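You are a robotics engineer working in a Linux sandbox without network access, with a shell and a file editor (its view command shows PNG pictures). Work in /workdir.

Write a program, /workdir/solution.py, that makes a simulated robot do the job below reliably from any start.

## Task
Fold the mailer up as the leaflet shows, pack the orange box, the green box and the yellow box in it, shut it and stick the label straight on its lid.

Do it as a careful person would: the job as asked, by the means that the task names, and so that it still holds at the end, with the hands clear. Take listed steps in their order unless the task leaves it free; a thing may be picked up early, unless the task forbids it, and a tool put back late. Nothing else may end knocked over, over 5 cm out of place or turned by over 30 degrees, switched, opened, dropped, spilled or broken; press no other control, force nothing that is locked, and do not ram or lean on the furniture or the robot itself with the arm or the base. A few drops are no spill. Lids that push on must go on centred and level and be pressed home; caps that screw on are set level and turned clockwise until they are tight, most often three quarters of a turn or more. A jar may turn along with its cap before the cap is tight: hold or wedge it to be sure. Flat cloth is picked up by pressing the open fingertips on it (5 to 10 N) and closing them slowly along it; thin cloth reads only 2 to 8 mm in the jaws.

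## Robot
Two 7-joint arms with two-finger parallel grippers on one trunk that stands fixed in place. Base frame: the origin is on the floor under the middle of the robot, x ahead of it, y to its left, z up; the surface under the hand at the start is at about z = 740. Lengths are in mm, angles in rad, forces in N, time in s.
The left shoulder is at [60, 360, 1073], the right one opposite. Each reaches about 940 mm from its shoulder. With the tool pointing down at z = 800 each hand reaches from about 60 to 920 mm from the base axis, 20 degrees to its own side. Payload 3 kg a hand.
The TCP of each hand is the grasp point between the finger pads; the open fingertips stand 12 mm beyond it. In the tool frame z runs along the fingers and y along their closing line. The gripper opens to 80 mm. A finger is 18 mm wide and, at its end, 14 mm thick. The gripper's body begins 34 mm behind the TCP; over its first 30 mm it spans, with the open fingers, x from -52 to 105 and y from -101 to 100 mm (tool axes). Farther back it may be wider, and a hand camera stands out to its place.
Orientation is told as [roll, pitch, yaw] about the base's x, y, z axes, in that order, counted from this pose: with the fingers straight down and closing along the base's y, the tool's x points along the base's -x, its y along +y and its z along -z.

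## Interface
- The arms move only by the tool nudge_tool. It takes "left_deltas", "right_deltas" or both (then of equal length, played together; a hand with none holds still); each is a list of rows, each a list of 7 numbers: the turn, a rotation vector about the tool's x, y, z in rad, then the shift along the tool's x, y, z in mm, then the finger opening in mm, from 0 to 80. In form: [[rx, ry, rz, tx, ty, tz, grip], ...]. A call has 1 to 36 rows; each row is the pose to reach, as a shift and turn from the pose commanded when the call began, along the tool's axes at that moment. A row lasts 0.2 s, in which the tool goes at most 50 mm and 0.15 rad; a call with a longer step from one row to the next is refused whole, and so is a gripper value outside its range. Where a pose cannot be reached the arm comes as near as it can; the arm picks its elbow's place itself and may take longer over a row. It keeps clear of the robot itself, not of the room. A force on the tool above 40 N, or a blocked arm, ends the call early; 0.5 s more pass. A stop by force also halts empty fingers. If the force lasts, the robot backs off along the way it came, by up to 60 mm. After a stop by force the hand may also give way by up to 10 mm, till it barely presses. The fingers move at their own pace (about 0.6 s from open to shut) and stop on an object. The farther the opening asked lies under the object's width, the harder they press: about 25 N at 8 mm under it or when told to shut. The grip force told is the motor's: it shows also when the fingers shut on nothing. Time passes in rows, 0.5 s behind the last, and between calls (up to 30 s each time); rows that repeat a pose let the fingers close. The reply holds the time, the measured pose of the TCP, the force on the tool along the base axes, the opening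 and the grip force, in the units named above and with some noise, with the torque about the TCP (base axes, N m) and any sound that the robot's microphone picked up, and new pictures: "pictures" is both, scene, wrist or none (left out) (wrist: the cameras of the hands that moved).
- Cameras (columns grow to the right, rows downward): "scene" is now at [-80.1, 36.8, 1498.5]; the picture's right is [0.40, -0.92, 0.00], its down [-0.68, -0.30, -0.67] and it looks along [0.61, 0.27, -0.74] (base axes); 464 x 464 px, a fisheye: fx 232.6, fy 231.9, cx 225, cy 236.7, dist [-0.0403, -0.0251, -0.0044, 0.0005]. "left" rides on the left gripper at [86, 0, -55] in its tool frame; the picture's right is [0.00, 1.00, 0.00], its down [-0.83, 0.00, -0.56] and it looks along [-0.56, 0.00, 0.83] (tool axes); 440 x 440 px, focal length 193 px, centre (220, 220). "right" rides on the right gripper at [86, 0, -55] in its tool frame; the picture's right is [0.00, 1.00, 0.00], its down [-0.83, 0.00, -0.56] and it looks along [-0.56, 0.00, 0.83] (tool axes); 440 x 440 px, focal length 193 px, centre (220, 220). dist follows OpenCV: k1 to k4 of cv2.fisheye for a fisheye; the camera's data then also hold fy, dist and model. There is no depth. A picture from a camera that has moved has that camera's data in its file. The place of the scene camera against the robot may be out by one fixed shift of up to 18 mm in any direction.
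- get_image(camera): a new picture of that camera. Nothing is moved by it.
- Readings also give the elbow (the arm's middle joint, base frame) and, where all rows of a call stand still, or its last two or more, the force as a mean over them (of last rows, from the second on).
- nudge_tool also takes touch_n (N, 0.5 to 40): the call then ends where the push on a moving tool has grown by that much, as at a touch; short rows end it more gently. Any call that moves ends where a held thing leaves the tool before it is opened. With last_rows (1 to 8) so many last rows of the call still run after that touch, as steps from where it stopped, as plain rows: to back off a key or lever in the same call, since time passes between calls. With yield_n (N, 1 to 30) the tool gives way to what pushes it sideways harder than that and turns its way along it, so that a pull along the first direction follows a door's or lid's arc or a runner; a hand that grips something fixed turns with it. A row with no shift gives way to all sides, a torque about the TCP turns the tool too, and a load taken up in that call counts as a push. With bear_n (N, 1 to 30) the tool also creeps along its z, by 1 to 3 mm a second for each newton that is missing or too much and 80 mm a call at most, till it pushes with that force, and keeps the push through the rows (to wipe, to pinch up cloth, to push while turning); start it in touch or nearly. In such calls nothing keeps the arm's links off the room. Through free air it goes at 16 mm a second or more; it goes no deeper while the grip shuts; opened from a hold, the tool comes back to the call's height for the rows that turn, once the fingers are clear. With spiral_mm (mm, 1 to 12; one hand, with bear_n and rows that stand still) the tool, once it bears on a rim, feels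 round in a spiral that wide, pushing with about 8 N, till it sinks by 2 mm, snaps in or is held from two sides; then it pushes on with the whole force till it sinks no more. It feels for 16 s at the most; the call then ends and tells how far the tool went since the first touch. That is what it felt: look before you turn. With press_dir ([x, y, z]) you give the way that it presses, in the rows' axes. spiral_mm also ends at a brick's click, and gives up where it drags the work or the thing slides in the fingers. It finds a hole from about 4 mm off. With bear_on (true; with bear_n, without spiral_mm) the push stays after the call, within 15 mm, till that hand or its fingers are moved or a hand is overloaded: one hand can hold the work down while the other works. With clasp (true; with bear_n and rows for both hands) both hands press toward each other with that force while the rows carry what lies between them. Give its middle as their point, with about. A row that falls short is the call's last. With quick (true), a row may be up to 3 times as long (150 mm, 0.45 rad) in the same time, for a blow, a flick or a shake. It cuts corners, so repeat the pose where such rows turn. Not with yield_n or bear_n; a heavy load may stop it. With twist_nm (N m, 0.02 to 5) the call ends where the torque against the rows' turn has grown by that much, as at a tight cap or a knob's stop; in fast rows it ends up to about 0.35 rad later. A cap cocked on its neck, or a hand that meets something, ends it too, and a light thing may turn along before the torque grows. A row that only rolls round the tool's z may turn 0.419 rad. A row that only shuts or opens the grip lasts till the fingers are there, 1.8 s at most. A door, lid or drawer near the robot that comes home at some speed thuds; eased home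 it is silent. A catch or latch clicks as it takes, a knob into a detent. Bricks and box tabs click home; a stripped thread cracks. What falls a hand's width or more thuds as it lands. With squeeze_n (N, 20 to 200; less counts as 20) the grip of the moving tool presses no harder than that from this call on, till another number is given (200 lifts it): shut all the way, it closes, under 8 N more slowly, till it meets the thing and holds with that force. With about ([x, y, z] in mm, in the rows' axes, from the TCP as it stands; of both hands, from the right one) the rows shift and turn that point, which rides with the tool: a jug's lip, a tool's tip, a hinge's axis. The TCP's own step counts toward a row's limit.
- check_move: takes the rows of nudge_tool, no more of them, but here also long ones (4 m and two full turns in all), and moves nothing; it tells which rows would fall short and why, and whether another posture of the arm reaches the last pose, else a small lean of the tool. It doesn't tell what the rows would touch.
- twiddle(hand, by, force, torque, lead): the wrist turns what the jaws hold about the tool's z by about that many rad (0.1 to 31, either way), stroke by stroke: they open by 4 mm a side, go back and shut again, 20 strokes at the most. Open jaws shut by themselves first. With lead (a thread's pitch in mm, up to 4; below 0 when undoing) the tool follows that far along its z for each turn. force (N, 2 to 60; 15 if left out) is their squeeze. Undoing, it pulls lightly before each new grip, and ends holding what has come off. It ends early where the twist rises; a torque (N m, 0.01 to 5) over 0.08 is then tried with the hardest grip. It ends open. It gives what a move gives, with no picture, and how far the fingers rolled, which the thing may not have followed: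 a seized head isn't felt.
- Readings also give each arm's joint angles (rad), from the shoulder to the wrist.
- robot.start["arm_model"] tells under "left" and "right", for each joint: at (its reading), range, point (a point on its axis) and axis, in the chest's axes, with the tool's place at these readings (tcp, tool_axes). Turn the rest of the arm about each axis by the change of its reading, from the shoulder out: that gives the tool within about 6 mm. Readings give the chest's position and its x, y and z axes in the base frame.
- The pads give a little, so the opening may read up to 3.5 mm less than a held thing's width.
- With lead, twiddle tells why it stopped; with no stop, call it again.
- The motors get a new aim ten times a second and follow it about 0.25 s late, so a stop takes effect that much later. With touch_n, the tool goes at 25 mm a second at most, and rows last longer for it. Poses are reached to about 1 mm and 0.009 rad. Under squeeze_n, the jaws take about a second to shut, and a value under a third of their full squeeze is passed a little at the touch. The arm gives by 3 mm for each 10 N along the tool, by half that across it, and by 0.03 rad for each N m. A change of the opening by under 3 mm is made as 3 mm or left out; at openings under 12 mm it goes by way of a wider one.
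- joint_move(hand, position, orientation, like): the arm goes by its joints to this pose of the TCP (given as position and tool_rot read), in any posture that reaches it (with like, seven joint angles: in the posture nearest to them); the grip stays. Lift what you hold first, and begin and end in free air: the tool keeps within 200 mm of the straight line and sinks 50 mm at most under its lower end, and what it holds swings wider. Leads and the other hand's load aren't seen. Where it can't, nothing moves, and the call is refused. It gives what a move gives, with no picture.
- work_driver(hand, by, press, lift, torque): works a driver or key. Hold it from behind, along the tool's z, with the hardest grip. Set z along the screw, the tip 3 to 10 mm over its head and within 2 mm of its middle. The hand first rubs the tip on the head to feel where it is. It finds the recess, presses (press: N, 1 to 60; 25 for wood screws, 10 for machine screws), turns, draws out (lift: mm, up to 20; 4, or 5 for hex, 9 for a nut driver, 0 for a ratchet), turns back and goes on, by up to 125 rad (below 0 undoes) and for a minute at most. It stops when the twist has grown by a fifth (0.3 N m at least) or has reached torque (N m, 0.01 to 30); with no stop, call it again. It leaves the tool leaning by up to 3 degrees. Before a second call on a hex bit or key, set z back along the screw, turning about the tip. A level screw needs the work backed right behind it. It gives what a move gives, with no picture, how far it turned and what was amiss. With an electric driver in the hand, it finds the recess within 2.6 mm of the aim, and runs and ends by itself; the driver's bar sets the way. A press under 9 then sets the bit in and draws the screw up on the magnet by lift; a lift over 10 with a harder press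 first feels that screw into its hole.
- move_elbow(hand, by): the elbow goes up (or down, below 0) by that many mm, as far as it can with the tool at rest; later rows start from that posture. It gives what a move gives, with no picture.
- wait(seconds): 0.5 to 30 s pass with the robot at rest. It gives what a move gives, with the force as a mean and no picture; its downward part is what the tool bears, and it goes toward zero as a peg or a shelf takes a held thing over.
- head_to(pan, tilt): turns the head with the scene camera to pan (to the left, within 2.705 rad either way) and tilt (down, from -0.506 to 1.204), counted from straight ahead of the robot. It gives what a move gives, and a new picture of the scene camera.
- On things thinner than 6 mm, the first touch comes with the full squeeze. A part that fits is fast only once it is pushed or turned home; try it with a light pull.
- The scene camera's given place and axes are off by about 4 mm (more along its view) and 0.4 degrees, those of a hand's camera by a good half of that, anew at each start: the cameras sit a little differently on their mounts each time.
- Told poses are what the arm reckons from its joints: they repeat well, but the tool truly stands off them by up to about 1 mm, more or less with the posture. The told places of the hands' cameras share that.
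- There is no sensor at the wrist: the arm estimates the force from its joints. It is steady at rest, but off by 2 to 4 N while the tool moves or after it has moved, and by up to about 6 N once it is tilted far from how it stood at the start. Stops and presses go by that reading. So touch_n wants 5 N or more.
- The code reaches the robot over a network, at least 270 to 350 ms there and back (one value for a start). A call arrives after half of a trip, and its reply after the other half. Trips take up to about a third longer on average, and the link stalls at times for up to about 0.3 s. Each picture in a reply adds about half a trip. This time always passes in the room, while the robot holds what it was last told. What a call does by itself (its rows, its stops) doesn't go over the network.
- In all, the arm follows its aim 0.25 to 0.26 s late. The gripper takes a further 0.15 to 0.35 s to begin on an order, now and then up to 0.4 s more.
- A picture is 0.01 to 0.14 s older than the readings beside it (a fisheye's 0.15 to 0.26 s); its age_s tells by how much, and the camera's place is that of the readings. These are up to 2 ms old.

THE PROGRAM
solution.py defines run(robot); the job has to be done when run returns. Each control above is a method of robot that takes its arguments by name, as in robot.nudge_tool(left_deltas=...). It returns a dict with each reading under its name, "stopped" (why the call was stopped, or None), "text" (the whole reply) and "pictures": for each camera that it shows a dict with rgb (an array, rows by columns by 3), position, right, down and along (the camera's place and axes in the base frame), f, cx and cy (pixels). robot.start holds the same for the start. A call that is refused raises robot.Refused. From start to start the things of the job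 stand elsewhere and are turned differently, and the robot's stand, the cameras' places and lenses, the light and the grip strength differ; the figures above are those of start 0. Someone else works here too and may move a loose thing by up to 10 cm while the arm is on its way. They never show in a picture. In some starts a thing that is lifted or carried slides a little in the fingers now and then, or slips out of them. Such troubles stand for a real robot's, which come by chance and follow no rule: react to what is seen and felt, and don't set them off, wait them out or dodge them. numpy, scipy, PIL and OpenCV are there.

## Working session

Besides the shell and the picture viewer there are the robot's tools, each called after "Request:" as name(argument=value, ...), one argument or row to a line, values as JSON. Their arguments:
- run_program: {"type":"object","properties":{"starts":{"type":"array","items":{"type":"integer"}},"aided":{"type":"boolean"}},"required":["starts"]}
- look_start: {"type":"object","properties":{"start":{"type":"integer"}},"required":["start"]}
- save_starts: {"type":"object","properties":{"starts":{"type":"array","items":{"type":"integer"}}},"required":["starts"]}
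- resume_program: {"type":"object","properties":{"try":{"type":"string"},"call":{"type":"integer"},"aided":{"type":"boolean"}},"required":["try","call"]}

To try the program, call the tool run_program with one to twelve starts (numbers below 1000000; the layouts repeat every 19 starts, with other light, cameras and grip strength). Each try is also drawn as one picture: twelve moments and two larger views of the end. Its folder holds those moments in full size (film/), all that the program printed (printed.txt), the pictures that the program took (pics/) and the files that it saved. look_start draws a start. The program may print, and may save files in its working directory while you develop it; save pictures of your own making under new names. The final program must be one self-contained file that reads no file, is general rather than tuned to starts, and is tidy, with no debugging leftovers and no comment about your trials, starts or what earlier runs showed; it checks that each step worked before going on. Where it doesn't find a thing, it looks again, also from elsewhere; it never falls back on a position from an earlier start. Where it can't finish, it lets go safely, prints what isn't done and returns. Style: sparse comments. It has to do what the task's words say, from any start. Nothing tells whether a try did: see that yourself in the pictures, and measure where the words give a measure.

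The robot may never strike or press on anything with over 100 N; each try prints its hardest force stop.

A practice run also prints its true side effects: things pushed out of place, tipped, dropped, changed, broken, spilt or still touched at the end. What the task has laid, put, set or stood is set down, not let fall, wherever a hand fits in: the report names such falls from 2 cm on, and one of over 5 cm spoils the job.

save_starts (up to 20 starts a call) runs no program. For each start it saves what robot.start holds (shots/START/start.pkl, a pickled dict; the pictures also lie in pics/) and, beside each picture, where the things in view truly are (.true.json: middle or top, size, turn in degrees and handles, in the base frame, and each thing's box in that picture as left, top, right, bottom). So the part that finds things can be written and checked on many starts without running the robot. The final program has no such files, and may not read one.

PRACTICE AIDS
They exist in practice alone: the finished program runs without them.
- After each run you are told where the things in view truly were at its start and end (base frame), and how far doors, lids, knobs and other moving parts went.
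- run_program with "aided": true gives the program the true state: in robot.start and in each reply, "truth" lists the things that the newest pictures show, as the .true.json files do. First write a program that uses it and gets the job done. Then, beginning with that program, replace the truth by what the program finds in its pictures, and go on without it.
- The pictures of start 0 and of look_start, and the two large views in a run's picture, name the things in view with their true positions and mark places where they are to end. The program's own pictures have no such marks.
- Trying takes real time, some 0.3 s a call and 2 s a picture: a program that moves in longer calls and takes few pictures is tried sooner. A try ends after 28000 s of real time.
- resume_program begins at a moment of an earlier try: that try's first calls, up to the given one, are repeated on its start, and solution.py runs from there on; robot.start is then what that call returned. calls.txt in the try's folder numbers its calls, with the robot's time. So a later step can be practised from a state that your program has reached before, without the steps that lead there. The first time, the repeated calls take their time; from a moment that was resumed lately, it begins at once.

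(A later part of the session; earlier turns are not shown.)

Request:
run_program(
  starts=[1,3,2,6],
  aided=true,
)

```text
start 1: the program ran to its end; ended at 643 s after 186 calls; force stops 0; side effects: none; picture: runs/072_start1/film.png
truly, at the start (base frame, mm): mailer middle [483.0, 99.0, 741.0], turned -61.0 degrees; orange box middle [537.0, -299.0, 756.0], turned -84.0 degrees; mailer inside top [486.0, 101.0, 743.0], turned -61.0 degrees; green box middle [621.0, -295.0, 756.0], turned -91.0 degrees; yellow box middle [705.0, -290.0, 756.0], turned -85.0 degrees; label middle [591.0, 443.0, 815.0], turned -96.0 degrees; mailer back wall middle [568.0, 147.0, 741.0], turned to -0.0 degrees (shut 90.0, open 0.0); mailer left back ear middle [507.0, 254.0, 741.0], turned to 0.0 degrees (shut 90.0, open 0.0); mailer lid middle [652.0, 195.0, 741.0], turned to -0.0 degrees (shut 90.0, open 0.0); mailer left lid wing middle [597.0, 294.0, 741.0], turned to 0.0 degrees (shut 90.0, open 0.0); service kit board middle [622.0, -295.0, 744.0], turned -87.0 degrees; mailer left outer wall middle [417.0, 217.0, 741.0], turned to 0.0 degrees (shut 90.0, open 0.0); mailer right back ear middle [627.0, 40.0, 741.0], turned to 0.0 degrees (shut 90.0, open 0.0); mailer right lid wing middle [708.0, 95.0, 741.0], turned to 0.0 degrees (shut 90.0, open 0.0); mailer left wall top middle [397.0, 252.0, 741.0], turned to 0.0 degrees (shut 90.0, open 0.0); mailer tuck flap middle [733.0, 240.0, 741.0], turned to -0.0 degrees (shut 90.0, open 0.0)
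truly, at the end (base frame, mm): mailer middle [452.0, 26.0, 741.0], turned -91.0 degrees; orange box middle [537.0, -299.0, 756.0], turned -84.0 degrees; mailer inside top [456.0, 26.0, 743.0], turned -91.0 degrees; green box middle [621.0, -295.0, 756.0], turned -91.0 degrees; yellow box middle [705.0, -290.0, 756.0], turned -85.0 degrees; label middle [591.0, 443.0, 815.0], turned -96.0 degrees; mailer right lid wing middle [511.0, -85.0, 875.0], turned to 33.1 degrees (shut 90.0, open 0.0); mailer left lid wing middle [530.0, 139.0, 874.0], turned to 1.0 degrees (shut 90.0, open 0.0); mailer tuck flap middle [538.0, 24.0, 966.0], turned to -0.7 degrees (shut 90.0, open 0.0); mailer left inner wall middle [455.0, 215.0, 780.0], turned to 68.5 degrees (shut 90.0, open 0.0); mailer right back ear middle [488.0, -70.0, 780.0], turned to 88.5 degrees (shut 90.0, open 0.0); mailer lid middle [528.0, 24.0, 874.0], turned to 1.1 degrees (shut 90.0, open 0.0); mailer left back ear middle [492.0, 123.0, 780.0], turned to 83.4 degrees (shut 90.0, open 0.0); mailer right front ear middle [416.0, -68.0, 777.0], turned to 90.8 degrees (shut 90.0, open 0.0); mailer right inner wall middle [448.0, -188.0, 742.0], turned to 0.6 degrees (shut 90.0, open 0.0); mailer left front ear middle [419.0, 121.0, 777.0], turned to 91.1 degrees (shut 90.0, open 0.0)
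truly, parts that move: mailer back wall turns from 90 (shut) to 0 (open) degrees: -0 at the start, -0 to 142.5 on the way, 83.2 at the end; mailer left back ear turns from 90 (shut) to 0 (open) degrees: 0 at the start, -13.5 to 141.7 on the way, 83.4 at the end; mailer lid turns from 90 (shut) to 0 (open) degrees: -0 at the start, -0.4 to 6 on the way, 1.1 at the end; mailer left lid wing turns from 90 (shut) to 0 (open) degrees: 0 at the start, 0 to 5.6 on the way, 1 at the end; mailer left outer wall turns from 90 (shut) to 0 (open) degrees: 0 at the start, -0.3 to 13 on the way, 3 at the end; mailer right back ear turns from 90 (shut) to 0 (open) degrees: 0 at the start, -13.5 to 150.1 on the way, 88.5 at the end; mailer right lid wing turns from 90 (shut) to 0 (open) degrees: 0 at the start, 0 to 69.4 on the way, 33.1 at the end; mailer left wall top turns from 90 (shut) to 0 (open) degrees: 0 at the start, -1.6 to 13.4 on the way, 1.3 at the end
Stopped in 8 fold and lock the left wall: the wall is not in the jaws

start 3: the program ran to its end; ended at 629 s after 169 calls; force stops 0; side effects: none; picture: runs/072_start3/film.png
truly, at the start (base frame, mm): mailer middle [415.0, 44.0, 741.0], turned -103.0 degrees; orange box middle [535.0, -328.0, 756.0], turned 80.0 degrees; mailer inside top [419.0, 43.0, 743.0], turned -103.0 degrees; green box middle [453.0, -309.0, 756.0], turned 73.0 degrees; yellow box middle [371.0, -290.0, 756.0], turned 79.0 degrees; label middle [548.0, 419.0, 815.0], turned -97.0 degrees; service kit board middle [452.0, -309.0, 744.0], turned 77.0 degrees; mailer right lid wing middle [579.0, -111.0, 741.0], turned to 0.0 degrees (shut 90.0, open 0.0); mailer right inner wall middle [367.0, -165.0, 741.0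], turned to 0.0 degrees (shut 90.0, open 0.0); mailer left back ear middle [537.0, 142.0, 741.0], turned to 0.0 degrees (shut 90.0, open 0.0); mailer right back ear middle [482.0, -97.0, 741.0], turned to 0.0 degrees (shut 90.0, open 0.0); mailer left lid wing middle [631.0, 112.0, 741.0], turned to 0.0 degrees (shut 90.0, open 0.0); mailer right wall top middle [376.0, -127.0, 741.0], turned to 0.0 degrees (shut 90.0, open 0.0); mailer left outer wall middle [446.0, 175.0, 741.0], turned to 0.0 degrees (shut 90.0, open 0.0); mailer left wall top middle [455.0, 214.0, 741.0], turned to 0.0 degrees (shut 90.0, open 0.0); mailer back wall middle [511.0, 22.0, 741.0], turned to -0.0 degrees (shut 90.0, open 0.0)
truly, at the end (base frame, mm): mailer middle [462.0, 95.0, 803.0], turned -100.0 degrees; orange box middle [535.0, -330.0, 756.0], turned 80.0 degrees; mailer inside top [464.0, 95.0, 799.0], turned -100.0 degrees; green box middle [453.0, -312.0, 756.0], turned 73.0 degrees; yellow box middle [371.0, -293.0, 756.0], turned 79.0 degrees; label middle [548.0, 419.0, 815.0], turned -97.0 degrees; mailer left outer wall middle [515.0, 186.0, 804.0], turned to 89.7 degrees (shut 90.0, open 0.0); mailer left inner wall middle [515.0, 178.0, 804.0], turned to 100.6 degrees (shut 90.0, open 0.0); label feeder middle [574.0, 416.0, 777.0], turned -97.0 degrees; mailer front wall middle [496.0, 89.0, 866.0], turned to 88.8 degrees (shut 90.0, open 0.0); mailer right front ear middle [480.0, -5.0, 838.0], turned to 89.0 degrees (shut 90.0, open 0.0); mailer right inner wall middle [428.0, -116.0, 803.0], turned to 1.1 degrees (shut 90.0, open 0.0); mailer right wall top middle [433.0, -78.0, 803.0], turned to 1.0 degrees (shut 90.0, open 0.0); mailer right outer wall middle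 [439.0, -38.0, 803.0], turned to 0.7 degrees (shut 90.0, open 0.0); mailer left lid wing middle [614.0, 185.0, 742.0], turned to 0.5 degrees (shut 90.0, open 0.0); mailer right lid wing middle [575.0, -41.0, 742.0], turned to 1.8 degrees (shut 90.0, open 0.0)
truly, parts that move: mailer right lid wing turns from 90 (shut) to 0 (open) degrees: 0 at the start, -18.2 to 67.4 on the way, 1.8 at the end; mailer right inner wall turns from 90 (shut) to 0 (open) degrees: 0 at the start, 0 to 1.3 on the way, 1.1 at the end; mailer left back ear turns from 90 (shut) to 0 (open) degrees: 0 at the start, -17.1 to 149.2 on the way, 89.6 at the end; mailer right back ear turns from 90 (shut) to 0 (open) degrees: 0 at the start, -17.1 to 148.4 on the way, 86.9 at the end; mailer left lid wing turns from 90 (shut) to 0 (open) degrees: 0 at the start, 0 to 5 on the way, 0.5 at the end; mailer right wall top turns from 90 (shut) to 0 (open) degrees: 0 at the start, -1 to 1 on the way, 1 at the end; mailer left outer wall turns from 90 (shut) to 0 (open) degrees: 0 at the start, -0.6 to 90.4 on the way, 89.7 at the end; mailer left wall top turns from 90 (shut) to 0 (open) degrees: 0 at the start, -0.9 to 80.6 on the way, 78.9 at the end
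Stopped in 10 fold and lock the right wall: the mailer cannot be made out

start 2: the program ran to its end; ended at 443 s after 119 calls; force stops 4, the hardest at 40 N; side effects: none; picture: runs/072_start2/film.png
truly, at the start (base frame, mm): mailer middle [455.0, -37.0, 741.0], turned -91.0 degrees; orange box middle [673.0, -384.0, 756.0], turned 88.0 degrees; mailer inside top [459.0, -37.0, 743.0], turned -91.0 degrees; green box middle [590.0, -376.0, 756.0], turned 81.0 degrees; yellow box middle [506.0, -368.0, 756.0], turned 87.0 degrees; label middle [618.0, 248.0, 815.0], turned -61.0 degrees; mailer right inner wall middle [452.0, -251.0, 741.0], turned to 0.0 degrees (shut 90.0, open 0.0); mailer right wall top middle [453.0, -212.0, 741.0], turned to 0.0 degrees (shut 90.0, open 0.0); mailer right outer wall middle [453.0, -172.0, 741.0], turned to 0.0 degrees (shut 90.0, open 0.0); service kit board middle [589.0, -376.0, 744.0], turned 85.0 degrees; mailer right back ear middle [550.0, -161.0, 741.0], turned to 0.0 degrees (shut 90.0, open 0.0); mailer left front ear middle [360.0, 87.0, 741.0], turned to -0.0 degrees (shut 90.0, open 0.0); mailer left outer wall middle [457.0, 98.0, 741.0], turned to 0.0 degrees (shut 90.0, open 0.0); mailer right front ear middle [357.0, -159.0, 741.0], turned to 0.0 degrees (shut 90.0, open 0.0); mailer front wall middle [357.0, -36.0, 741.0], turned to 0.0 degrees (shut 90.0, open 0.0); mailer left wall top middle [458.0, 138.0, 741.0], turned to 0.0 degrees (shut 90.0, open 0.0)
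truly, at the end (base frame, mm): mailer middle [426.0, 62.0, 742.0], turned -90.0 degrees; orange box middle [674.0, -384.0, 756.0], turned 89.0 degrees; mailer inside top [430.0, 62.0, 743.0], turned -90.0 degrees; green box middle [590.0, -378.0, 756.0], turned 82.0 degrees; yellow box middle [506.0, -371.0, 756.0], turned 87.0 degrees; label middle [619.0, 247.0, 815.0], turned -61.0 degrees; mailer right lid wing middle [533.0, -48.0, 867.0], turned to 32.0 degrees (shut 90.0, open 0.0); mailer left lid wing middle [547.0, 176.0, 861.0], turned to 0.2 degrees (shut 90.0, open 0.0); mailer right back ear middle [478.0, -34.0, 785.0], turned to 86.9 degrees (shut 90.0, open 0.0); mailer tuck flap middle [587.0, 62.0, 944.0], turned to -0.7 degrees (shut 90.0, open 0.0); mailer left back ear middle [507.0, 185.0, 772.0], turned to -5.8 degrees (shut 90.0, open 0.0); mailer right front ear middle [392.0, -33.0, 777.0], turned to 87.9 degrees (shut 90.0, open 0.0); mailer left front ear middle [355.0, 184.0, 777.0], turned to -21.9 degrees (shut 90.0, open 0.0); mailer left inner wall middle [428.0, 277.0, 742.0], turned to 0.7 degrees (shut 90.0, open 0.0); mailer right inner wall middle [425.0, -152.0, 742.0], turned to 0.2 degrees (shut 90.0, open 0.0); mailer right wall top middle [425.0, -112.0, 742.0], turned to -0.2 degrees (shut 90.0, open 0.0)
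truly, parts that move: mailer right inner wall turns from 90 (shut) to 0 (open) degrees: 0 at the start, 0 to 1 on the way, 0.2 at the end; mailer right wall top turns from 90 (shut) to 0 (open) degrees: 0 at the start, -0.9 to 0 on the way, -0.2 at the end; mailer right outer wall turns from 90 (shut) to 0 (open) degrees: 0 at the start, 0 to 0.1 on the way, 0 at the end; mailer right back ear turns from 90 (shut) to 0 (open) degrees: 0 at the start, -17.2 to 146.8 on the way, 86.9 at the end; mailer left front ear turns from 90 (shut) to 0 (open) degrees: -0 at the start, -45.5 to -0 on the way, -21.9 at the end; mailer left outer wall turns from 90 (shut) to 0 (open) degrees: 0 at the start, -0.1 to 0.4 on the way, 0.1 at the end; mailer right front ear turns from 90 (shut) to 0 (open) degrees: 0 at the start, -45.5 to 149.4 on the way, 87.9 at the end; mailer front wall turns from 90 (shut) to 0 (open) degrees: 0 at the start, 0 to 152.7 on the way, 89.6 at the end
Stopped in 6 fold in the left ears: stopped in row 5 (left hand): the force on the tool passed its limit at 40 N (the readings are from after the stop); the commanded pose is now the measured one

start 6: the program ran to its end; ended at 1230 s after 355 calls; force stops 0; side effects: none; picture: runs/072_start6/film.png
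truly, at the start (base frame, mm): mailer middle [523.0, 58.0, 741.0], turned -118.0 degrees; orange box middle [451.0, -262.0, 756.0], turned -98.0 degrees; mailer inside top [527.0, 57.0, 743.0], turned -118.0 degrees; green box middle [533.0, -278.0, 756.0], turned -105.0 degrees; yellow box middle [616.0, -293.0, 756.0], turned -99.0 degrees; label middle [588.0, 479.0, 815.0], turned -79.0 degrees; service kit board middle [534.0, -278.0, 744.0], turned -101.0 degrees; mailer right lid wing middle [643.0, -133.0, 741.0], turned to 0.0 degrees (shut 90.0, open 0.0); mailer right back ear middle [552.0, -95.0, 741.0], turned to 0.0 degrees (shut 90.0, open 0.0); mailer right inner wall middle [424.0, -131.0, 741.0], turned to 0.0 degrees (shut 90.0, open 0.0); mailer left front ear middle [494.0, 212.0, 741.0], turned to -0.0 degrees (shut 90.0, open 0.0); mailer left wall top middle [604.0, 213.0, 741.0], turned to 0.0 degrees (shut 90.0, open 0.0); mailer left outer wall middle [586.0, 178.0, 741.0], turned to 0.0 degrees (shut 90.0, open 0.0); mailer right wall top middle [442.0, -97.0, 741.0], turned to 0.0 degrees (shut 90.0, open 0.0); mailer left inner wall middle [622.0, 248.0, 741.0], turned to 0.0 degrees (shut 90.0, open 0.0); mailer right outer wall middle [461.0, -61.0, 741.0], turned to 0.0 degrees (shut 90.0, open 0.0)
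truly, at the end (base frame, mm): label middle [498.0, 107.0, 814.0], turned -86.0 degrees; mailer right wall top middle [506.0, 13.0, 814.0], turned to 92.9 degrees (shut 90.0, open 0.0); mailer right lid wing middle [507.0, 22.0, 785.0], turned to 91.0 degrees (shut 90.0, open 0.0); mailer right outer wall middle [506.0, 9.0, 778.0], turned to 89.6 degrees (shut 90.0, open 0.0); mailer right inner wall middle [506.0, 17.0, 778.0], turned to 86.5 degrees (shut 90.0, open 0.0); label feeder middle [613.0, 484.0, 777.0], turned -80.0 degrees; mailer lid middle [499.0, 108.0, 812.0], turned to 91.5 degrees (shut 90.0, open 0.0); mailer back wall middle [559.0, 113.0, 778.0], turned to 90.7 degrees (shut 90.0, open 0.0); mailer front wall middle [437.0, 103.0, 778.0], turned to 89.4 degrees (shut 90.0, open 0.0); service kit board middle [534.0, -278.0, 744.0], turned -101.0 degrees; mailer left wall top middle [491.0, 202.0, 815.0], turned to 77.6 degrees (shut 90.0, open 0.0); mailer left outer wall middle [490.0, 206.0, 778.0], turned to 89.7 degrees (shut 90.0, open 0.0); mailer left lid wing middle [493.0, 194.0, 785.0], turned to 89.9 degrees (shut 90.0, open 0.0); mailer left inner wall middle [491.0, 199.0, 780.0], turned to 101.7 degrees (shut 90.0, open 0.0)
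truly, parts that move: mailer right lid wing turns from 90 (shut) to 0 (open) degrees: 0 at the start, -20 to 156 on the way, 91 at the end; mailer right back ear turns from 90 (shut) to 0 (open) degrees: 0 at the start, -14.9 to 148 on the way, 89.6 at the end; mailer right inner wall turns from 90 (shut) to 0 (open) degrees: 0 at the start, 0 to 131.6 on the way, 86.5 at the end; mailer left front ear turns from 90 (shut) to 0 (open) degrees: -0 at the start, -47.7 to 149.9 on the way, 89.6 at the end; mailer left wall top turns from 90 (shut) to 0 (open) degrees: 0 at the start, -1 to 82.2 on the way, 77.6 at the end; mailer left outer wall turns from 90 (shut) to 0 (open) degrees: 0 at the start, -0.5 to 90.4 on the way, 89.7 at the end; mailer right wall top turns from 90 (shut) to 0 (open) degrees: 0 at the start, -0.9 to 94.1 on the way, 92.9 at the end; mailer left inner wall turns from 90 (shut) to 0 (open) degrees: 0 at the start, 0 to 114.3 on the way, 101.7 at the end
done
```

```bash
cd /workdir; awk '/== 8/,0' runs/072_start1/log.txt | cut -c1-200 | head -34; echo; awk '/== 10/,0' runs/072_start3/log.txt | cut -c1-200 | head -30
```

```text
== 8 fold and lock the left wall call 108
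   ROOM left wall now 16 best (475.6,55.0,0.0) 23
109 t=398 press:708  r[7] e=0.3,-1.1,-0.8 w=79.9 
110 t=400 press:709  r[7] e=0.6,-0.1,6.0 w=79.9 rF=-5,-0,17 
111 t=401 press:711  r[2] e=0.6,-0.1,8.9 w=79.9 rF=-3,-1,23 
112 t=403 roll_wall:1042  l[4] e=-1.4,0.0,-0.8 w=0.0 rF=-4,-1,24 
113 t=404 skim:733  l[4] e=-1.1,-0.9,-0.1 w=0.0 rF=-3,-0,23 
114 t=406 skim:734  l[5] e=0.1,0.6,0.1 w=0.0 rF=-3,-1,23 
115 t=410 roll_wall:1044  l[13] e=-0.7,4.6,-0.1 w=0.0 lF=-1,15,1 rF=-3,-3,25 
116 t=414 roll_wall:1045  l[18] e=0.5,2.6,2.0 w=0.0 lF=-2,7,5 rF=-3,-4,25 
117 t=419 roll_wall:1047  l[18] e=-0.1,2.8,0.8 w=0.0 lF=-1,8,2 rF=-3,-4,23 
118 t=422 roll_wall:1048  l[14] e=-0.2,0.7,0.4 w=0.0 rF=-3,-4,23 
119 t=428 roll_wall:1050  l[23] e=0.2,1.2,-0.4 w=0.0 rF=-3,-4,23 
120 t=431 roll_wall:1052  l[12] e=0.0,0.8,0.3 w=70.0 rF=-2,-4,23 
121 t=434 roll_wall:1053  l[12] e=0.9,1.0,-0.7 w=42.1 rF=-2,-2,23 
122 t=437 roll_wall:1055  l[10] e=1.2,1.1,-0.1 w=42.1 rF=-2,-3,23 
123 t=439 roll_wall:1056  l[3] e=0.1,-0.1,0.2 w=24.1 rF=-2,-3,22 
124 t=441 latch_wall:1063  l[7] e=0.1,-0.7,-0.2 w=2.5 rF=-2,-3,23 
   WITHDRAW the wall is not in the jaws attempt:1283 <lambda>:1327 fold_wall:1022 latch_wall:1065
125 t=445 withdraw:748  l[13] e=0.3,1.8,0.1 w=16.6 rF=-1,-3,22 
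126 t=448 withdraw:748  r[13] e=-1.5,1.3,-8.3 w=79.9 
127 t=452 overview:764  l[17] e=0.6,-1.1,0.1 w=79.6 r[17] e=-0.4,0.4,-8.5 w=79.9 
   SEEN (451.3,25.8,-1.4) true (451.0,27.0,-1.0) tilt 0 ov=0.95 F=91/? B=85/? lFE=87/? lBE=80/84 lO=-6/? lT=-21/? lI=96/64 rFE=90/91 rBE=92/89 rW=31/33 cpu 2.3
   ROOM left wall now 13 best (475.6,55.0,0.0) 23
128 t=460 press:708  r[7] e=-0.9,-0.1,-0.4 w=79.9 
129 t=462 press:709  r[7] e=0.3,-0.3,6.2 w=79.9 rF=-5,-0,19 
130 t=463 press:711  r[2] e=0.4,-0.3,8.4 w=79.9 rF=-7,-3,26 
131 t=465 roll_wall:1042  l[4] e=0.1,0.8,0.0 w=0.0 rF=-8,-2,26 
132 t=467 skim:733  l[4] e=-0.5,1.1,0.0 w=0.0 rF=-9,-3,27 
133 t=468 skim:734  l[5] e=1.4,-0.3,0.0 w=0.0 rF=-7,-1,24 
134 t=472 roll_wall:1044  l[13] e=1.0,-0.1,0.0 w=0.0 rF=-7,-1,25 
135 t=476 roll_wall:1045  l[18] e=0.5,-0.7,0.5 w=0.0 rF=-7,-1,25 
136 t=481 roll_wall:1047  l[18] e=0.9,-0.5,0.3 w=0.0 rF=-7,-1,25 
137 t=485 roll_wall:1048  l[14] e=0.1,-0.4,-0.3 w=0.0 rF=-7,-1,25 

== 10 fold and lock the right wall call 159
   ROOM right wall now 21 best (505.1,60.0,0.0) 30
160 t=576 drag:864  l[9] e=-1.3,-1.5,0.5 w=36.0 r[9] e=0.6,0.0,-0.3 w=79.9 
161 t=580 drag:865  l[10] e=1.1,0.9,-0.6 w=2.3 
162 t=582 drag:866  l[6] e=0.8,1.1,-0.6 w=2.3 
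163 t=586 drag:868  l[11] e=0.0,1.0,-0.8 w=27.9 
164 t=589 overview:764  l[7] e=0.0,-1.3,0.0 w=79.7 r[7] e=-0.5,0.3,0.7 w=79.9 
   NOT SEEN span None true (462.0,95.0,-10.0) F=89 lFE=90 lO=90 lI=101 rFE=89 rBE=87
   NOT SEEN span (250, 350) true (462.0,95.0,-10.0) F=89 lFE=90 lO=90 lI=101 rFE=89 rBE=87
165 t=593 overview:764  l[5] e=0.7,0.9,0.4 w=79.7 r[5] e=0.3,-1.2,-0.2 w=79.9 
   NOT SEEN span None true (462.0,95.0,-10.0) F=89 lO=90 rFE=89 rBE=87
   NOT SEEN span (250, 350) true (462.0,95.0,-10.0) F=89 lO=90 rFE=89 rBE=87
166 t=604 overview:764  l[5] e=0.0,0.2,-0.2 w=79.7 r[5] e=0.2,0.2,-0.1 w=79.9 
   NOT SEEN span None true (462.0,95.0,-10.0) F=89 lO=90 lI=101 rFE=89
   NOT SEEN span (250, 350) true (462.0,95.0,-10.0) F=89 lO=90 lI=101 rFE=89
   WITHDRAW the mailer cannot be made out attempt:1282 make_room:854 look:781
167 t=614 overview:764  l[5] e=-0.3,-0.5,-0.1 w=79.7 r[5] e=-0.1,-0.5,-0.2 w=79.9 
   NOT SEEN span None true (462.0,95.0,-10.0) F=89 lFE=90 lO=90 lI=101 rFE=89 rBE=87
   NOT SEEN span (250, 350) true (462.0,95.0,-10.0) F=89 lFE=90 lO=90 lI=101 rFE=89 rBE=87
168 t=621 overview:764  l[5] e=-0.4,0.4,-0.1 w=79.7 r[5] e=-0.4,1.0,-0.3 w=79.9 
   NOT SEEN span None true (462.0,95.0,-10.0) F=89 lO=90 rFE=89 rBE=87
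   NOT SEEN span (250, 350) true (462.0,95.0,-10.0) F=89 lO=90 rFE=89 rBE=87
169 t=629 overview:764  l[5] e=1.3,-0.5,0.2 w=79.7 r[5] e=-0.2,-0.1,0.6 w=79.9 
   NOT SEEN span None true (462.0,95.0,-10.0) F=89 lO=90 lI=101 rFE=89
   NOT SEEN span (250, 350) true (462.0,95.0,-10.0) F=89 lO=90 lI=101 rFE=89
   WITHDRAW the mailer cannot be made out run:1449 <lambda>:1301 attempt:1287 look:781
FAILED fold and lock the right wall the mailer cannot be made out
```

```bash
cd /workdir && awk '/== 6/,0' runs/072_start2/log.txt | cut -c1-200 | head -26; echo; awk '/== 8/,/== 11/' runs/072_start6/log.txt | cut -c1-170
```

```text
== 6 fold in the left ears call 82
   ROOM left ears now -34 best (426.3,65.0,0.0) -25
83 t=306 drag:864  l[9] e=0.3,-0.8,0.7 w=36.0 r[9] e=-0.2,-0.5,0.2 w=79.9 
84 t=309 drag:865  l[10] e=-0.6,0.2,-0.4 w=2.9 
85 t=311 drag:866  l[9] e=-0.4,0.0,-0.3 w=2.9 
86 t=315 drag:868  l[11] e=0.1,0.8,0.0 w=29.9 
87 t=317 overview:764  l[7] e=-0.6,0.3,-1.0 w=79.9 r[7] e=-1.3,0.8,0.1 w=79.9 
   SEEN (426.2,64.9,-0.2) true (426.0,63.0,0.0) tilt 0 ov=0.96 F=91/? B=63/? lFE=-22/-22 lBE=-6/-6 rFE=91/88 rBE=90/87 rW=32/32 cpu 0.4
   ROOM left ears now -26 best (426.3,65.0,0.0) -25
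88 t=322 press:708  r[7] e=0.6,-1.4,-0.4 w=79.9 
89 t=325 press:709  r[7] e=0.0,-1.2,6.6 w=79.9 rF=-4,-1,22 
90 t=326 press:711  r[1] e=0.0,-1.2,7.9 w=79.9 rF=-4,-1,25 
91 t=332 fold_ears:985  l[27] e=0.0,0.1,0.4 w=79.9 rF=-5,-1,26 
92 t=334 fold_ears:986  l[8] e=-9.9,54.4,18.9 w=79.9 rF=-3,-0,9 STOP stopped in row 5 (left hand): the force on the tool passed its limit at 40 N (the readings
   WITHDRAW stopped in row 5 (left hand): the force on the tool passed i attempt:1283 <lambda>:1325 fold_ears:986 go:686 both:683 move:558
93 t=337 withdraw:748  l[13] e=-0.1,-0.3,0.7 w=79.9 
94 t=340 withdraw:748  r[13] e=-0.3,0.5,-0.5 w=79.9 
95 t=347 overview:764  l[29] e=0.5,0.7,0.0 w=79.9 r[29] e=0.6,0.7,-0.4 w=79.9 
   SEEN (426.5,64.7,-0.3) true (427.0,63.0,0.0) tilt 0 ov=0.96 F=91/? B=64/? lFE=-22/-22 lBE=-6/-6 rFE=92/88 rBE=89/87 rW=32/32 cpu 1.3
   ROOM left ears now -26 best (426.3,65.0,0.0) -25
96 t=355 press:708  r[7] e=0.1,-0.4,-0.5 w=79.9 
97 t=357 press:709  r[7] e=0.0,-0.3,6.8 w=79.9 rF=-4,1,18 
98 t=358 press:711  r[2] e=-0.0,-0.2,9.3 w=79.9 rF=-5,1,28 
99 t=364 fold_ears:985  l[27] e=-0.9,-0.8,-0.5 w=79.9 rF=-5,2,28 
100 t=366 fold_ears:986  l[8] e=-9.9,54.7,20.9 w=79.9 STOP stopped in row 5 (left hand): the force on the tool passed its limit at 40 N (the readings
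   WITHDRAW stopped in row 5 (left hand): the force on the tool passed i attempt:1283 <lambda>:1325 fold_ears:986 go:686 both:683 move:558

== 8 fold and lock the left wall call 100
   ROOM left wall now -14 best (495.1,100.0,0.0) 14
101 t=393 drag:864  l[9] e=0.4,-0.6,0.4 w=35.8 r[9] e=-0.1,0.2,0.0 w=80.0 
102 t=396 drag:865  l[10] e=-0.3,0.1,-0.3 w=2.6 
103 t=400 drag:866  l[16] e=0.1,0.1,0.1 w=2.6 
104 t=404 drag:868  l[11] e=-0.2,0.0,0.6 w=30.4 
105 t=407 overview:764  l[7] e=1.2,-0.7,-0.8 w=80.0 r[7] e=0.8,0.1,-0.4 w=80.0 
   SEEN (495.5,102.0,0.5) true (496.0,101.0,1.0) tilt 0 ov=0.97 F=91/? B=82/? lFE=87/88 lBE=89/88 rFE=90/89 rBE=90/87 rW=32/32 cpu 0.4
   ROOM left wall now 14 best (495.1,100.0,0.0) 14
106 t=415 press:708  r[7] e=-1.7,0.6,0.4 w=80.0 
107 t=417 press:709  r[8] e=0.2,0.7,6.8 w=80.0 rF=-9,-1,20 
108 t=419 press:711  r[2] e=0.2,0.7,8.8 w=80.0 rF=-9,-1,24 
109 t=420 roll_wall:1042  l[4] e=-0.4,0.1,1.1 w=0.0 rF=-9,-2,25 
110 t=422 skim:733  l[4] e=0.3,-0.3,0.6 w=0.0 rF=-8,-0,24 
111 t=424 skim:734  l[5] e=-0.3,0.1,0.1 w=0.0 rF=-8,-1,25 
112 t=428 roll_wall:1044  l[13] e=-0.2,4.2,0.2 w=0.0 lF=1,10,-0 rF=-7,-3,23 
113 t=432 roll_wall:1045  l[18] e=0.1,2.6,2.0 w=0.0 lF=-2,10,5 rF=-6,-4,22 
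114 t=436 roll_wall:1047  l[18] e=-0.1,2.2,-0.1 w=0.0 lF=-1,7,1 rF=-6,-5,23 
115 t=440 roll_wall:1048  l[14] e=-0.3,0.3,0.3 w=0.0 lF=1,6,1 rF=-5,-4,23 
116 t=446 roll_wall:1050  l[23] e=-0.4,-0.3,-0.0 w=0.0 lF=-0,6,1 rF=-4,-3,22 
117 t=449 roll_wall:1052  l[12] e=-0.4,0.3,0.5 w=70.7 lF=3,6,2 rF=-4,-3,22 
118 t=452 roll_wall:1053  l[12] e=-0.4,-0.3,0.2 w=41.9 rF=-4,-3,22 
119 t=455 roll_wall:1055  l[10] e=0.5,0.0,0.0 w=41.9 rF=-4,-3,23 
120 t=456 roll_wall:1056  l[3] e=-0.8,0.2,-1.0 w=24.3 rF=-4,-3,22 
121 t=459 latch_wall:1063  l[7] e=-0.4,-1.7,-0.5 w=9.0 rF=-3,-2,22 
122 t=461 let_go:729  r[5] e=-0.6,-0.5,-0.3 w=80.0 
123 t=467 latch_wall:1072  r[26] e=1.4,-0.3,-0.3 w=0.0 
124 t=469 latch_wall:1073  l[4] e=0.2,0.2,-0.9 w=14.4 
125 t=472 latch_wall:1076  r[9] e=-0.9,0.1,-0.2 w=0.0 
126 t=474 latch_wall:1078  l[6] e=-0.2,0.2,-0.7 w=14.4 
127 t=477 latch_wall:1079  l[11] e=0.4,-0.3,9.9 w=14.7 lF=-6,5,28 
128 t=479 latch_wall:1080  l[5] e=-0.3,0.5,-0.9 w=14.4 
129 t=480 latch_wall:1078  l[2] e=-0.3,0.6,-1.0 w=14.1 
130 t=483 latch_wall:1079  l[11] e=0.2,-0.7,8.6 w=15.4 lF=-7,4,25  heard: click, click
131 t=485 latch_wall:1080  l[5] e=0.4,0.8,-0.9 w=14.1 
132 t=489 latch_wall:1085  l[11] e=-0.1,0.2,-0.7 w=35.8 
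133 t=490 latch_wall:1087  r[3] e=-0.0,1.0,-0.6 w=0.0 
134 t=492 let_go:729  r[5] e=-0.4,0.7,0.8 w=0.0 
135 t=498 overview:764  l[27] e=0.0,-0.2,0.0 w=80.0 r[27] e=-0.5,-0.3,-0.7 w=80.0 
   SEEN (494.8,104.7,-0.2) true (495.0,105.0,0.0) tilt 0 ov=0.96 F=91/? B=92/? lFE=84/? lBE=84/? lO=90/90 lT=67/81 lI=103/98 rFE=90/89 rBE=90/87 rW=34/35 cpu 0.9
== 9 flatten the right wing call 135
   ROOM right wall now 25 best (505.1,110.0,0.0) 30
136 t=508 press:708  l[17] e=0.8,1.1,-0.1 w=0.0 lF=1,4,-1 
137 t=510 press:709  l[7] e=0.1,1.2,4.2 w=0.0 lF=2,6,12 
138 t=511 press:711  l[2] e=0.1,1.6,6.7 w=0.0 lF=0,8,20 
139 t=518 push_wing:972  lF=2,7,14 r[31] e=0.2,-0.1,0.1 w=0.0 rF=1,-4,1 
140 t=521 push_wing:973  lF=2,7,12 r[11] e=0.0,0.0,1.0 w=0.0 
141 t=524 push_wing:974  lF=2,6,13 r[5] e=0.4,0.2,0.8 w=0.0 
142 t=526 let_go:729  l[5] e=-0.8,-0.4,0.4 w=0.0 lF=2,5,-1 
143 t=534 overview:764  l[29] e=0.3,0.1,-0.3 w=80.0 r[29] e=-0.8,-0.1,-0.7 w=79.7 
   SEEN (510.4,102.5,8.6) true (511.0,103.0,9.0) tilt 0 ov=0.96 F=91/? B=89/? lid=-3/-1 lFE=84/? lBE=83/90 lO=91/90 lT=67/81 lI=104/99 rFE=90/89 rBE=90/87 rW=17/17 cpu 0.
   ROOM right wall now 31 best (505.1,110.0,0.0) 30
144 t=538 drag:864  l[9] e=0.1,-0.6,0.8 w=36.2 r[9] e=-0.1,-0.2,-0.2 w=79.7 
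145 t=541 drag:865  l[10] e=0.6,0.3,-0.4 w=2.6 
146 t=543 drag:866  l[6] e=0.5,0.3,-0.4 w=2.6 
147 t=547 drag:868  l[11] e=0.4,0.2,-0.4 w=30.4 
148 t=549 overview:764  l[7] e=0.7,0.4,0.4 w=80.0 r[7] e=-0.7,-0.2,-0.4 w=79.7 
   SEEN (505.1,110.8,0.4) true (506.0,111.0,0.0) tilt 0 ov=0.96 F=92/? B=89/? lFE=84/? lBE=83/90 lO=91/90 lT=66/81 lI=104/99 rFE=90/89 rBE=90/87 rW=17/17 cpu 0.4
   ROOM right wall now 30 best (505.1,110.0,0.0) 30
149 t=556 press:708  l[17] e=0.0,-1.3,-0.4 w=0.0 lF=1,4,-0 
150 t=558 press:709  l[7] e=1.1,0.9,4.3 w=0.0 lF=0,6,14 
151 t=560 press:711  l[2] e=1.2,1.2,6.9 w=0.0 lF=0,7,21 
152 t=567 push_wing:972  lF=1,7,20 r[31] e=-0.1,1.0,0.7 w=0.0 
153 t=570 push_wing:973  lF=1,6,13 r[11] e=-0.1,-1.0,0.1 w=0.0 
154 t=572 push_wing:974  lF=1,7,12 r[5] e=-0.8,0.1,1.0 w=0.0 
155 t=574 let_go:729  l[5] e=0.5,-0.8,0.2 w=0.0 lF=1,4,-1 
156 t=581 overview:764  l[29] e=0.5,0.2,0.2 w=80.0 r[29] e=0.9,-0.6,-0.6 w=80.0 
   SEEN (510.7,108.3,3.6) true (511.0,109.0,4.0) tilt 0 ov=0.96 F=92/? B=88/? lFE=84/? lBE=83/90 lO=90/90 lT=65/80 lI=104/99 rFE=90/89 rBE=90/87 rW=-5/-4 cpu 0.5
== 10 fold and lock the right wall call 156
   ROOM right wall now 31 best (505.1,110.0,0.0) 30
157 t=589 press:708  l[18] e=0.1,1.3,-0.4 w=0.0 lF=2,4,-1 
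158 t=591 press:709  l[7] e=-0.1,0.4,5.0 w=0.0 lF=2,7,12 
159 t=593 press:711  l[2] e=0.2,1.5,6.7 w=0.0 lF=0,7,19 
160 t=594 roll_wall:1042  lF=-0,8,20 r[4] e=0.8,0.4,-0.1 w=0.0 
161 t=596 skim:733  lF=0,7,19 r[4] e=0.5,-0.5,-0.2 w=0.0 
162 t=598 skim:734  lF=0,8,19 r[4] e=0.0,0.6,0.5 w=0.0 
163 t=601 roll_wall:1044  lF=0,11,20 r[13] e=0.8,-5.4,-0.4 w=0.0 rF=0,-14,1 
164 t=606 roll_wall:1045  lF=1,11,19 r[18] e=0.6,-0.8,0.5 w=0.0 rF=-1,-6,1 
165 t=610 roll_wall:1047  lF=1,11,19 r[18] e=-0.2,-2.9,0.7 w=0.0 rF=-3,-12,2 
166 t=614 roll_wall:1048  lF=1,12,19 r[14] e=0.7,-0.3,1.2 w=0.0 rF=-3,-7,4 
167 t=619 roll_wall:1050  lF=1,10,16 r[23] e=0.2,-0.5,1.0 w=0.0 rF=-0,-5,-0 
168 t=622 roll_wall:1052  lF=1,10,16 r[12] e=0.8,-0.3,0.7 w=69.8 
169 t=626 roll_wall:1053  lF=1,10,16 r[12] e=0.8,-0.2,0.9 w=41.9 rF=-0,-4,3 
170 t=628 roll_wall:1055  lF=1,10,16 r[10] e=0.7,0.3,1.4 w=42.2 rF=-2,-3,6 
171 t=630 roll_wall:1056  lF=2,8,15 r[3] e=0.2,1.2,0.9 w=24.0 
172 t=634 latch_wall:1063  lF=1,9,15 r[7] e=0.5,0.0,-0.1 w=8.6 
173 t=636 latch_wall:1073  lF=1,8,15 r[4] e=0.7,1.0,1.5 w=13.8 
174 t=638 latch_wall:1078  lF=1,6,15 r[6] e=0.5,1.9,1.7 w=14.4 rF=1,4,1 
175 t=641 latch_wall:1079  lF=2,6,14 r[11] e=1.4,1.9,10.7 w=14.7 rF=-5,-2,21 
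176 t=643 latch_wall:1080  lF=1,5,1 r[5] e=0.5,0.3,-1.5 w=13.8 STOP stopped in row 5 (right hand): the held thing left the tool; the commanded pose is now the
177 t=644 latch_wall:1080  l[3] e=0.7,-0.3,4.0 w=0.0 lF=0,6,13 
178 t=646 latch_wall:1080  lF=-0,7,12 r[2] e=-0.1,0.6,-0.2 w=13.8 
179 t=647 latch_wall:1078  lF=-0,7,12 r[2] e=-0.1,0.6,0.2 w=14.1 
180 t=650 latch_wall:1079  lF=1,6,11 r[11] e=0.5,0.3,9.8 w=15.4 rF=-6,-7,26 
181 t=652 latch_wall:1080  lF=2,6,10 r[5] e=-0.3,0.8,-0.4 w=13.8 
182 t=653 latch_wall:1078  lF=1,5,2 r[3] e=-0.4,-0.3,-0.4 w=13.8 STOP stopped in row 1 (right hand): the held thing left the tool; the commanded pose is now the
183 t=655 latch_wall:1078  l[3] e=1.3,0.4,3.9 w=0.0 lF=1,6,12 
184 t=657 latch_wall:1078  lF=1,5,12 r[2] e=-0.6,-0.3,-1.1 w=13.8 
185 t=660 latch_wall:1079  lF=3,5,10 r[11] e=0.6,0.2,9.9 w=15.4 rF=-6,-9,28 
186 t=662 latch_wall:1080  lF=2,5,2 r[5] e=-1.1,0.0,-1.2 w=14.1 STOP stopped in row 5 (right hand): the held thing left the tool; the commanded pose is now the
187 t=664 latch_wall:1080  l[3] e=1.3,0.3,4.0 w=0.0 lF=0,6,13 
188 t=666 latch_wall:1080  lF=1,7,13 r[1] e=0.9,-0.1,1.0 w=13.8 
189 t=667 latch_wall:1078  lF=1,7,13 r[2] e=0.6,-0.8,0.8 w=13.8 
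190 t=670 latch_wall:1079  lF=2,6,13 r[11] e=1.2,0.1,10.0 w=15.0 rF=-7,-8,25 
191 t=672 latch_wall:1080  lF=1,6,2 r[5] e=0.8,-0.6,0.2 w=13.8 STOP stopped in row 5 (right hand): the held thing left the tool; the commanded pose is now the
192 t=674 latch_wall:1080  l[3] e=1.2,-0.5,3.7 w=0.0 lF=1,6,13 
193 t=675 latch_wall:1080  lF=1,6,13 r[1] e=0.0,-0.1,0.7 w=14.1 
194 t=676 latch_wall:1078  lF=1,6,13 r[3] e=-0.1,0.4,0.5 w=14.1 
195 t=680 latch_wall:1079  lF=2,5,12 r[11] e=0.8,0.2,9.4 w=15.4 rF=-4,-7,25 
196 t=682 latch_wall:1080  lF=1,6,4 r[5] e=-0.2,0.3,-0.0 w=14.1 STOP stopped in row 5 (right hand): the held thing left the tool; the commanded pose is now the
197 t=684 latch_wall:1080  l[3] e=1.2,0.3,3.4 w=0.0 lF=2,6,12 
198 t=685 latch_wall:1080  lF=2,6,12 r[1] e=-0.3,0.3,0.1 w=14.1 
199 t=686 latch_wall:1078  lF=2,6,11 r[4] e=0.2,-0.7,0.4 w=14.1 rF=2,-4,2 
200 t=690 latch_wall:1079  lF=3,5,10 r[11] e=0.9,-0.6,10.5 w=15.7 rF=-5,-11,26 
201 t=691 latch_wall:1080  lF=2,7,11 r[5] e=0.3,-0.1,-0.5 w=14.4 
202 t=693 latch_wall:1078  lF=1,5,4 r[4] e=0.2,0.5,0.4 w=13.8 STOP stopped in row 3 (right hand): the held thing left the tool; the commanded pose is now the
203 t=694 latch_wall:1078  l[3] e=1.1,0.6,3.4 w=0.0 lF=2,7,11 
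204 t=696 latch_wall:1078  lF=2,6,11 r[3] e=0.4,0.0,0.1 w=13.8 
205 t=699 latch_wall:1079  lF=3,6,10 r[11] e=1.0,0.1,9.6 w=15.4 rF=-6,-8,26 
206 t=702 latch_wall:1080  lF=3,6,3 r[5] e=0.3,-0.1,0.3 w=13.8 STOP stopped in row 5 (right hand): the held thing left the tool; the commanded pose is now the
207 t=703 latch_wall:1080  l[3] e=0.8,0.5,3.5 w=0.0 lF=2,7,11 
208 t=704 latch_wall:1080  lF=2,7,11 r[1] e=0.3,-0.2,0.3 w=13.8 
   WITHDRAW the tabs did not click attempt:1283 <lambda>:1329 fold_wall:1022 latch_wall:1084
209 t=708 withdraw:748  l[13] e=-0.3,-1.2,-4.1 w=0.0 lF=1,5,-1 
210 t=711 withdraw:748  lF=1,5,-1 r[13] e=-0.5,-0.4,0.4 w=14.1 
211 t=715 overview:764  l[17] e=0.5,-1.0,0.2 w=80.0 r[17] e=0.3,0.4,0.5 w=79.7 
   NOT SEEN span None true (479.0,50.0,19.0) B=88 lT=80 rFE=89 rW=-4 rO=50 rT=38 rI=73
   SEEN (478.4,49.7,18.7) true (479.0,50.0,19.0) tilt 0 ov=0.96 F=92/? B=88/88 lFE=85/? lBE=82/? lO=90/? lT=64/80 lI=104/? rFE=88/89 rBE=89/? rW=-4/-4 rO=51/50 rT=15/38 r
   ROOM right wall now -5 best (505.1,110.0,0.0) 30
212 t=726 drag:864  l[11] e=-0.0,0.0,-0.2 w=36.2 r[11] e=0.4,0.1,-0.9 w=79.7 
213 t=729 drag:865  l[9] e=-0.6,0.9,-0.1 w=2.6 
214 t=732 drag:866  l[11] e=-0.5,0.9,0.0 w=2.6 
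215 t=736 drag:868  l[11] e=-0.6,0.8,0.1 w=29.4 
216 t=738 overview:764  l[7] e=0.2,0.1,0.7 w=79.7 r[7] e=-0.7,-0.1,-0.1 w=79.7 
   SEEN (503.8,110.0,0.3) true (504.0,110.0,0.0) tilt 0 ov=0.94 F=91/? B=89/? lFE=85/? lBE=82/? lO=91/90 lT=63/80 lI=104/? rFE=88/? rBE=89/88 rW=-4/-4 rO=50/49 rT=15/38 r
   ROOM right wall now 30 best (505.1,110.0,0.0) 30
217 t=745 press:708  l[17] e=-0.3,-0.9,0.4 w=0.0 lF=1,5,-0 
218 t=748 press:709  l[8] e=0.4,1.4,3.8 w=0.0 lF=-1,6,11 
219 t=749 press:711  l[2] e=0.5,1.4,6.6 w=0.0 lF=-1,6,18 
220 t=751 roll_wall:1042  lF=-1,6,18 r[4] e=-0.4,0.0,0.7 w=0.0 
221 t=753 skim:733  lF=-1,6,17 r[4] e=-0.3,-0.2,0.5 w=0.0 
222 t=755 skim:734  lF=-2,6,18 r[5] e=0.3,0.2,0.2 w=0.0 
223 t=758 roll_wall:1044  lF=-1,6,18 r[13] e=0.0,-0.4,0.0 w=0.0 
224 t=763 roll_wall:1045  lF=0,6,15 r[18] e=-0.1,0.6,-0.5 w=0.0 
225 t=767 roll_wall:1047  lF=1,6,14 r[18] e=-0.2,0.0,0.4 w=0.0 
226 t=771 roll_wall:1048  lF=1,6,14 r[14] e=-0.2,0.1,0.2 w=0.0 
227 t=776 roll_wall:1050  lF=1,7,13 r[23] e=0.1,0.8,-0.6 w=0.0 
228 t=780 roll_wall:1052  lF=1,6,13 r[12] e=0.1,0.6,-0.8 w=70.4 
229 t=784 roll_wall:1053  lF=2,7,13 r[12] e=0.3,0.6,-0.6 w=42.6 
230 t=786 roll_wall:1055  lF=2,6,13 r[10] e=0.2,0.8,-0.5 w=41.9 
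231 t=788 roll_wall:1056  lF=1,8,13 r[3] e=0.5,0.4,-0.7 w=22.1 
232 t=791 latch_wall:1063  lF=1,10,12 r[7] e=0.7,0.7,-1.6 w=8.6 
233 t=794 latch_wall:1073  lF=2,8,11 r[4] e=0.4,0.3,-1.1 w=13.8 
234 t=796 latch_wall:1078  lF=2,5,12 r[6] e=0.7,0.5,-0.2 w=14.1 
235 t=799 latch_wall:1079  lF=3,5,11 r[11] e=0.9,1.6,8.8 w=14.7 rF=-3,-4,26  heard: click, click
236 t=800 latch_wall:1080  lF=2,6,11 r[5] e=-0.0,0.9,-1.4 w=13.8 
237 t=804 latch_wall:1085  lF=2,5,11 r[11] e=-0.5,0.3,-1.1 w=35.8 
238 t=807 let_go:729  l[5] e=0.6,-0.2,-0.2 w=0.0 
239 t=812 overview:764  l[17] e=0.0,0.1,-0.3 w=79.7 r[17] e=1.2,-0.4,-1.0 w=80.0 
   SEEN (504.1,106.8,0.4) true (504.0,107.0,0.0) tilt 0 ov=0.95 F=91/? B=90/? lFE=85/? lBE=83/? lO=91/90 lT=63/79 lI=105/100 rFE=86/? rBE=85/? rW=-4/-4 rO=92/90 rT=67/79 
== 11 pack the orange box call 239
```

```bash
cd /workdir && awk '/== 8/,/== 10/' runs/072_start3/log.txt | cut -c1-200 | tail -42; ls runs/072_start3/film runs/072_start3/pics | head -40 | tr '\n' ' '
```

```text
125 t=461 roll_wall:1053  l[12] e=-0.9,0.2,0.1 w=41.9 rF=-3,-1,24 
126 t=464 roll_wall:1055  l[10] e=-0.0,0.7,0.2 w=41.9 rF=-3,-1,25 
127 t=466 roll_wall:1056  l[3] e=-0.3,-1.8,0.1 w=25.0 STOP stopped in row 3 (left hand): the held thing left the tool; the commanded pose is now the 
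128 t=468 roll_wall:1056  r[5] e=1.8,-0.8,8.7 w=79.9 rF=-6,-2,24 
129 t=470 roll_wall:1056  l[2] e=-0.6,-1.3,-0.1 w=24.5 lF=-0,-4,-2 rF=-6,-2,24 
130 t=472 latch_wall:1063  l[7] e=-0.6,-0.7,-0.3 w=8.6 rF=-5,-2,24 
131 t=475 let_go:729  r[5] e=0.6,1.2,-1.3 w=79.9 
132 t=481 latch_wall:1072  r[26] e=0.0,-1.9,0.9 w=0.0 rF=-1,3,-7 
133 t=484 latch_wall:1073  l[4] e=0.2,-0.3,-0.9 w=14.0 rF=-1,3,-7 
134 t=486 latch_wall:1076  r[9] e=-0.1,-0.1,-0.6 w=0.0 rF=1,0,-5 
135 t=488 latch_wall:1078  l[6] e=0.4,0.2,-0.4 w=14.8 rF=1,1,-6 
136 t=491 latch_wall:1079  l[11] e=1.1,-0.3,8.9 w=15.1 lF=-5,4,25 rF=0,1,-6  heard: click, click
137 t=493 latch_wall:1080  l[5] e=0.1,0.5,-0.5 w=13.9 rF=1,1,-6 STOP stopped in row 5 (left hand): the held thing left the tool; the commanded pose is now the 
138 t=495 latch_wall:1080  r[1] e=-0.1,0.5,0.5 w=0.0 rF=1,1,-8 
139 t=496 latch_wall:1080  l[1] e=-0.1,-0.5,0.3 w=13.9 rF=1,1,-7 
140 t=500 latch_wall:1085  l[11] e=-0.2,-0.3,-0.6 w=35.6 rF=0,1,-7 
141 t=501 latch_wall:1087  r[3] e=-0.5,0.9,0.0 w=0.0 rF=-0,1,-5 
142 t=503 let_go:729  r[5] e=1.2,0.2,0.2 w=0.0 rF=0,1,-6 
143 t=509 overview:764  l[28] e=0.6,0.8,0.0 w=79.9 r[28] e=0.6,1.0,0.5 w=79.6 
   SEEN (462.5,52.9,-2.9) true (463.0,55.0,-3.0) tilt 0 ov=0.95 F=91/? B=90/? lFE=83/? lBE=83/? lO=90/90 lT=68/80 lI=103/100 rFE=89/89 rBE=90/87 rW=30/34 cpu 1.1
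== 9 flatten the right wing call 143
   ROOM right wall now 12 best (505.1,60.0,0.0) 30
144 t=516 press:708  l[17] e=-0.7,0.3,0.0 w=0.0 
145 t=518 press:709  l[7] e=0.2,0.9,5.2 w=0.0 lF=-3,2,15 
146 t=519 press:711  l[2] e=0.3,1.2,7.8 w=0.0 lF=-6,2,24 
147 t=527 push_wing:972  lF=-3,5,21 r[31] e=0.2,-1.0,0.6 w=0.0 rF=0,1,-6 
148 t=531 push_wing:973  lF=-0,2,13 r[11] e=-0.2,-0.2,-0.9 w=0.0 rF=-3,0,-7 
149 t=533 push_wing:974  lF=-0,1,14 r[5] e=-0.4,-0.3,-1.1 w=0.0 rF=-1,3,-5 
150 t=535 let_go:729  l[5] e=-1.1,-0.1,-0.3 w=0.0 rF=0,2,-6 
151 t=542 overview:764  l[29] e=1.0,1.0,0.4 w=79.9 r[29] e=0.3,0.7,-0.3 w=79.9 
   SEEN (476.0,48.8,4.6) true (476.0,51.0,5.0) tilt 0 ov=0.95 F=91/? B=89/? lid=-3/-1 lFE=83/? lBE=82/90 lO=90/90 lT=67/80 lI=103/100 rFE=89/89 rBE=91/87 rW=11/11 cpu 0.5
   ROOM right wall now 17 best (505.1,60.0,0.0) 30
152 t=548 press:708  l[18] e=-0.2,-0.5,-0.6 w=0.0 
153 t=550 press:709  l[7] e=-0.3,-0.0,6.8 w=0.0 lF=-3,2,17 
154 t=551 press:711  l[2] e=0.2,0.2,8.6 w=0.0 lF=-4,4,23 
155 t=558 push_wing:972  lF=-1,3,20 r[30] e=-0.5,-0.2,-0.1 w=0.0 rF=-1,2,-5 
156 t=561 push_wing:973  lF=1,2,16 r[11] e=0.1,0.4,0.3 w=0.0 rF=-2,2,-7 
157 t=563 push_wing:974  lF=1,3,13 r[5] e=0.7,-0.3,0.5 w=0.0 rF=-1,3,-6 
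158 t=565 let_go:729  l[5] e=-0.1,0.1,0.5 w=0.0 rF=-1,1,-5 
159 t=571 overview:764  l[28] e=0.4,0.3,0.4 w=79.9 r[28] e=-0.2,0.4,-0.6 w=79.9 
   SEEN (483.1,46.6,8.3) true (483.0,49.0,8.0) tilt 0 ov=0.95 F=91/? B=89/? lFE=84/? lBE=82/90 lO=90/90 lT=66/79 lI=104/100 rFE=89/89 rBE=91/87 rW=-4/-4 cpu 0.5
== 10 fold and lock the right wall call 159
runs/072_start3/film: 00_0s.png 01_24s.png 02_72s.png 03_95s.png 04_135s.png 05_209s.png 06_299s.png 07_387s.png 08_509s.png 09_589s.png 10_614s.png 11_629s.png  runs/072_start3/pics: 000_left.json 000_left.png 000_right.json 000_right.png 000_scene.json 000_scene.png 001_scene.json 001_scene.png 002_left.json 002_left.png 002_right.json 002_right.png 002_scene.json 002_scene.png 003_left.json 003_left.png 003_right.json 003_right.png 003_scene.json 003_scene.png 004_left.json 004_left.png 004_right.json 004_right.png 004_scene.json 
```

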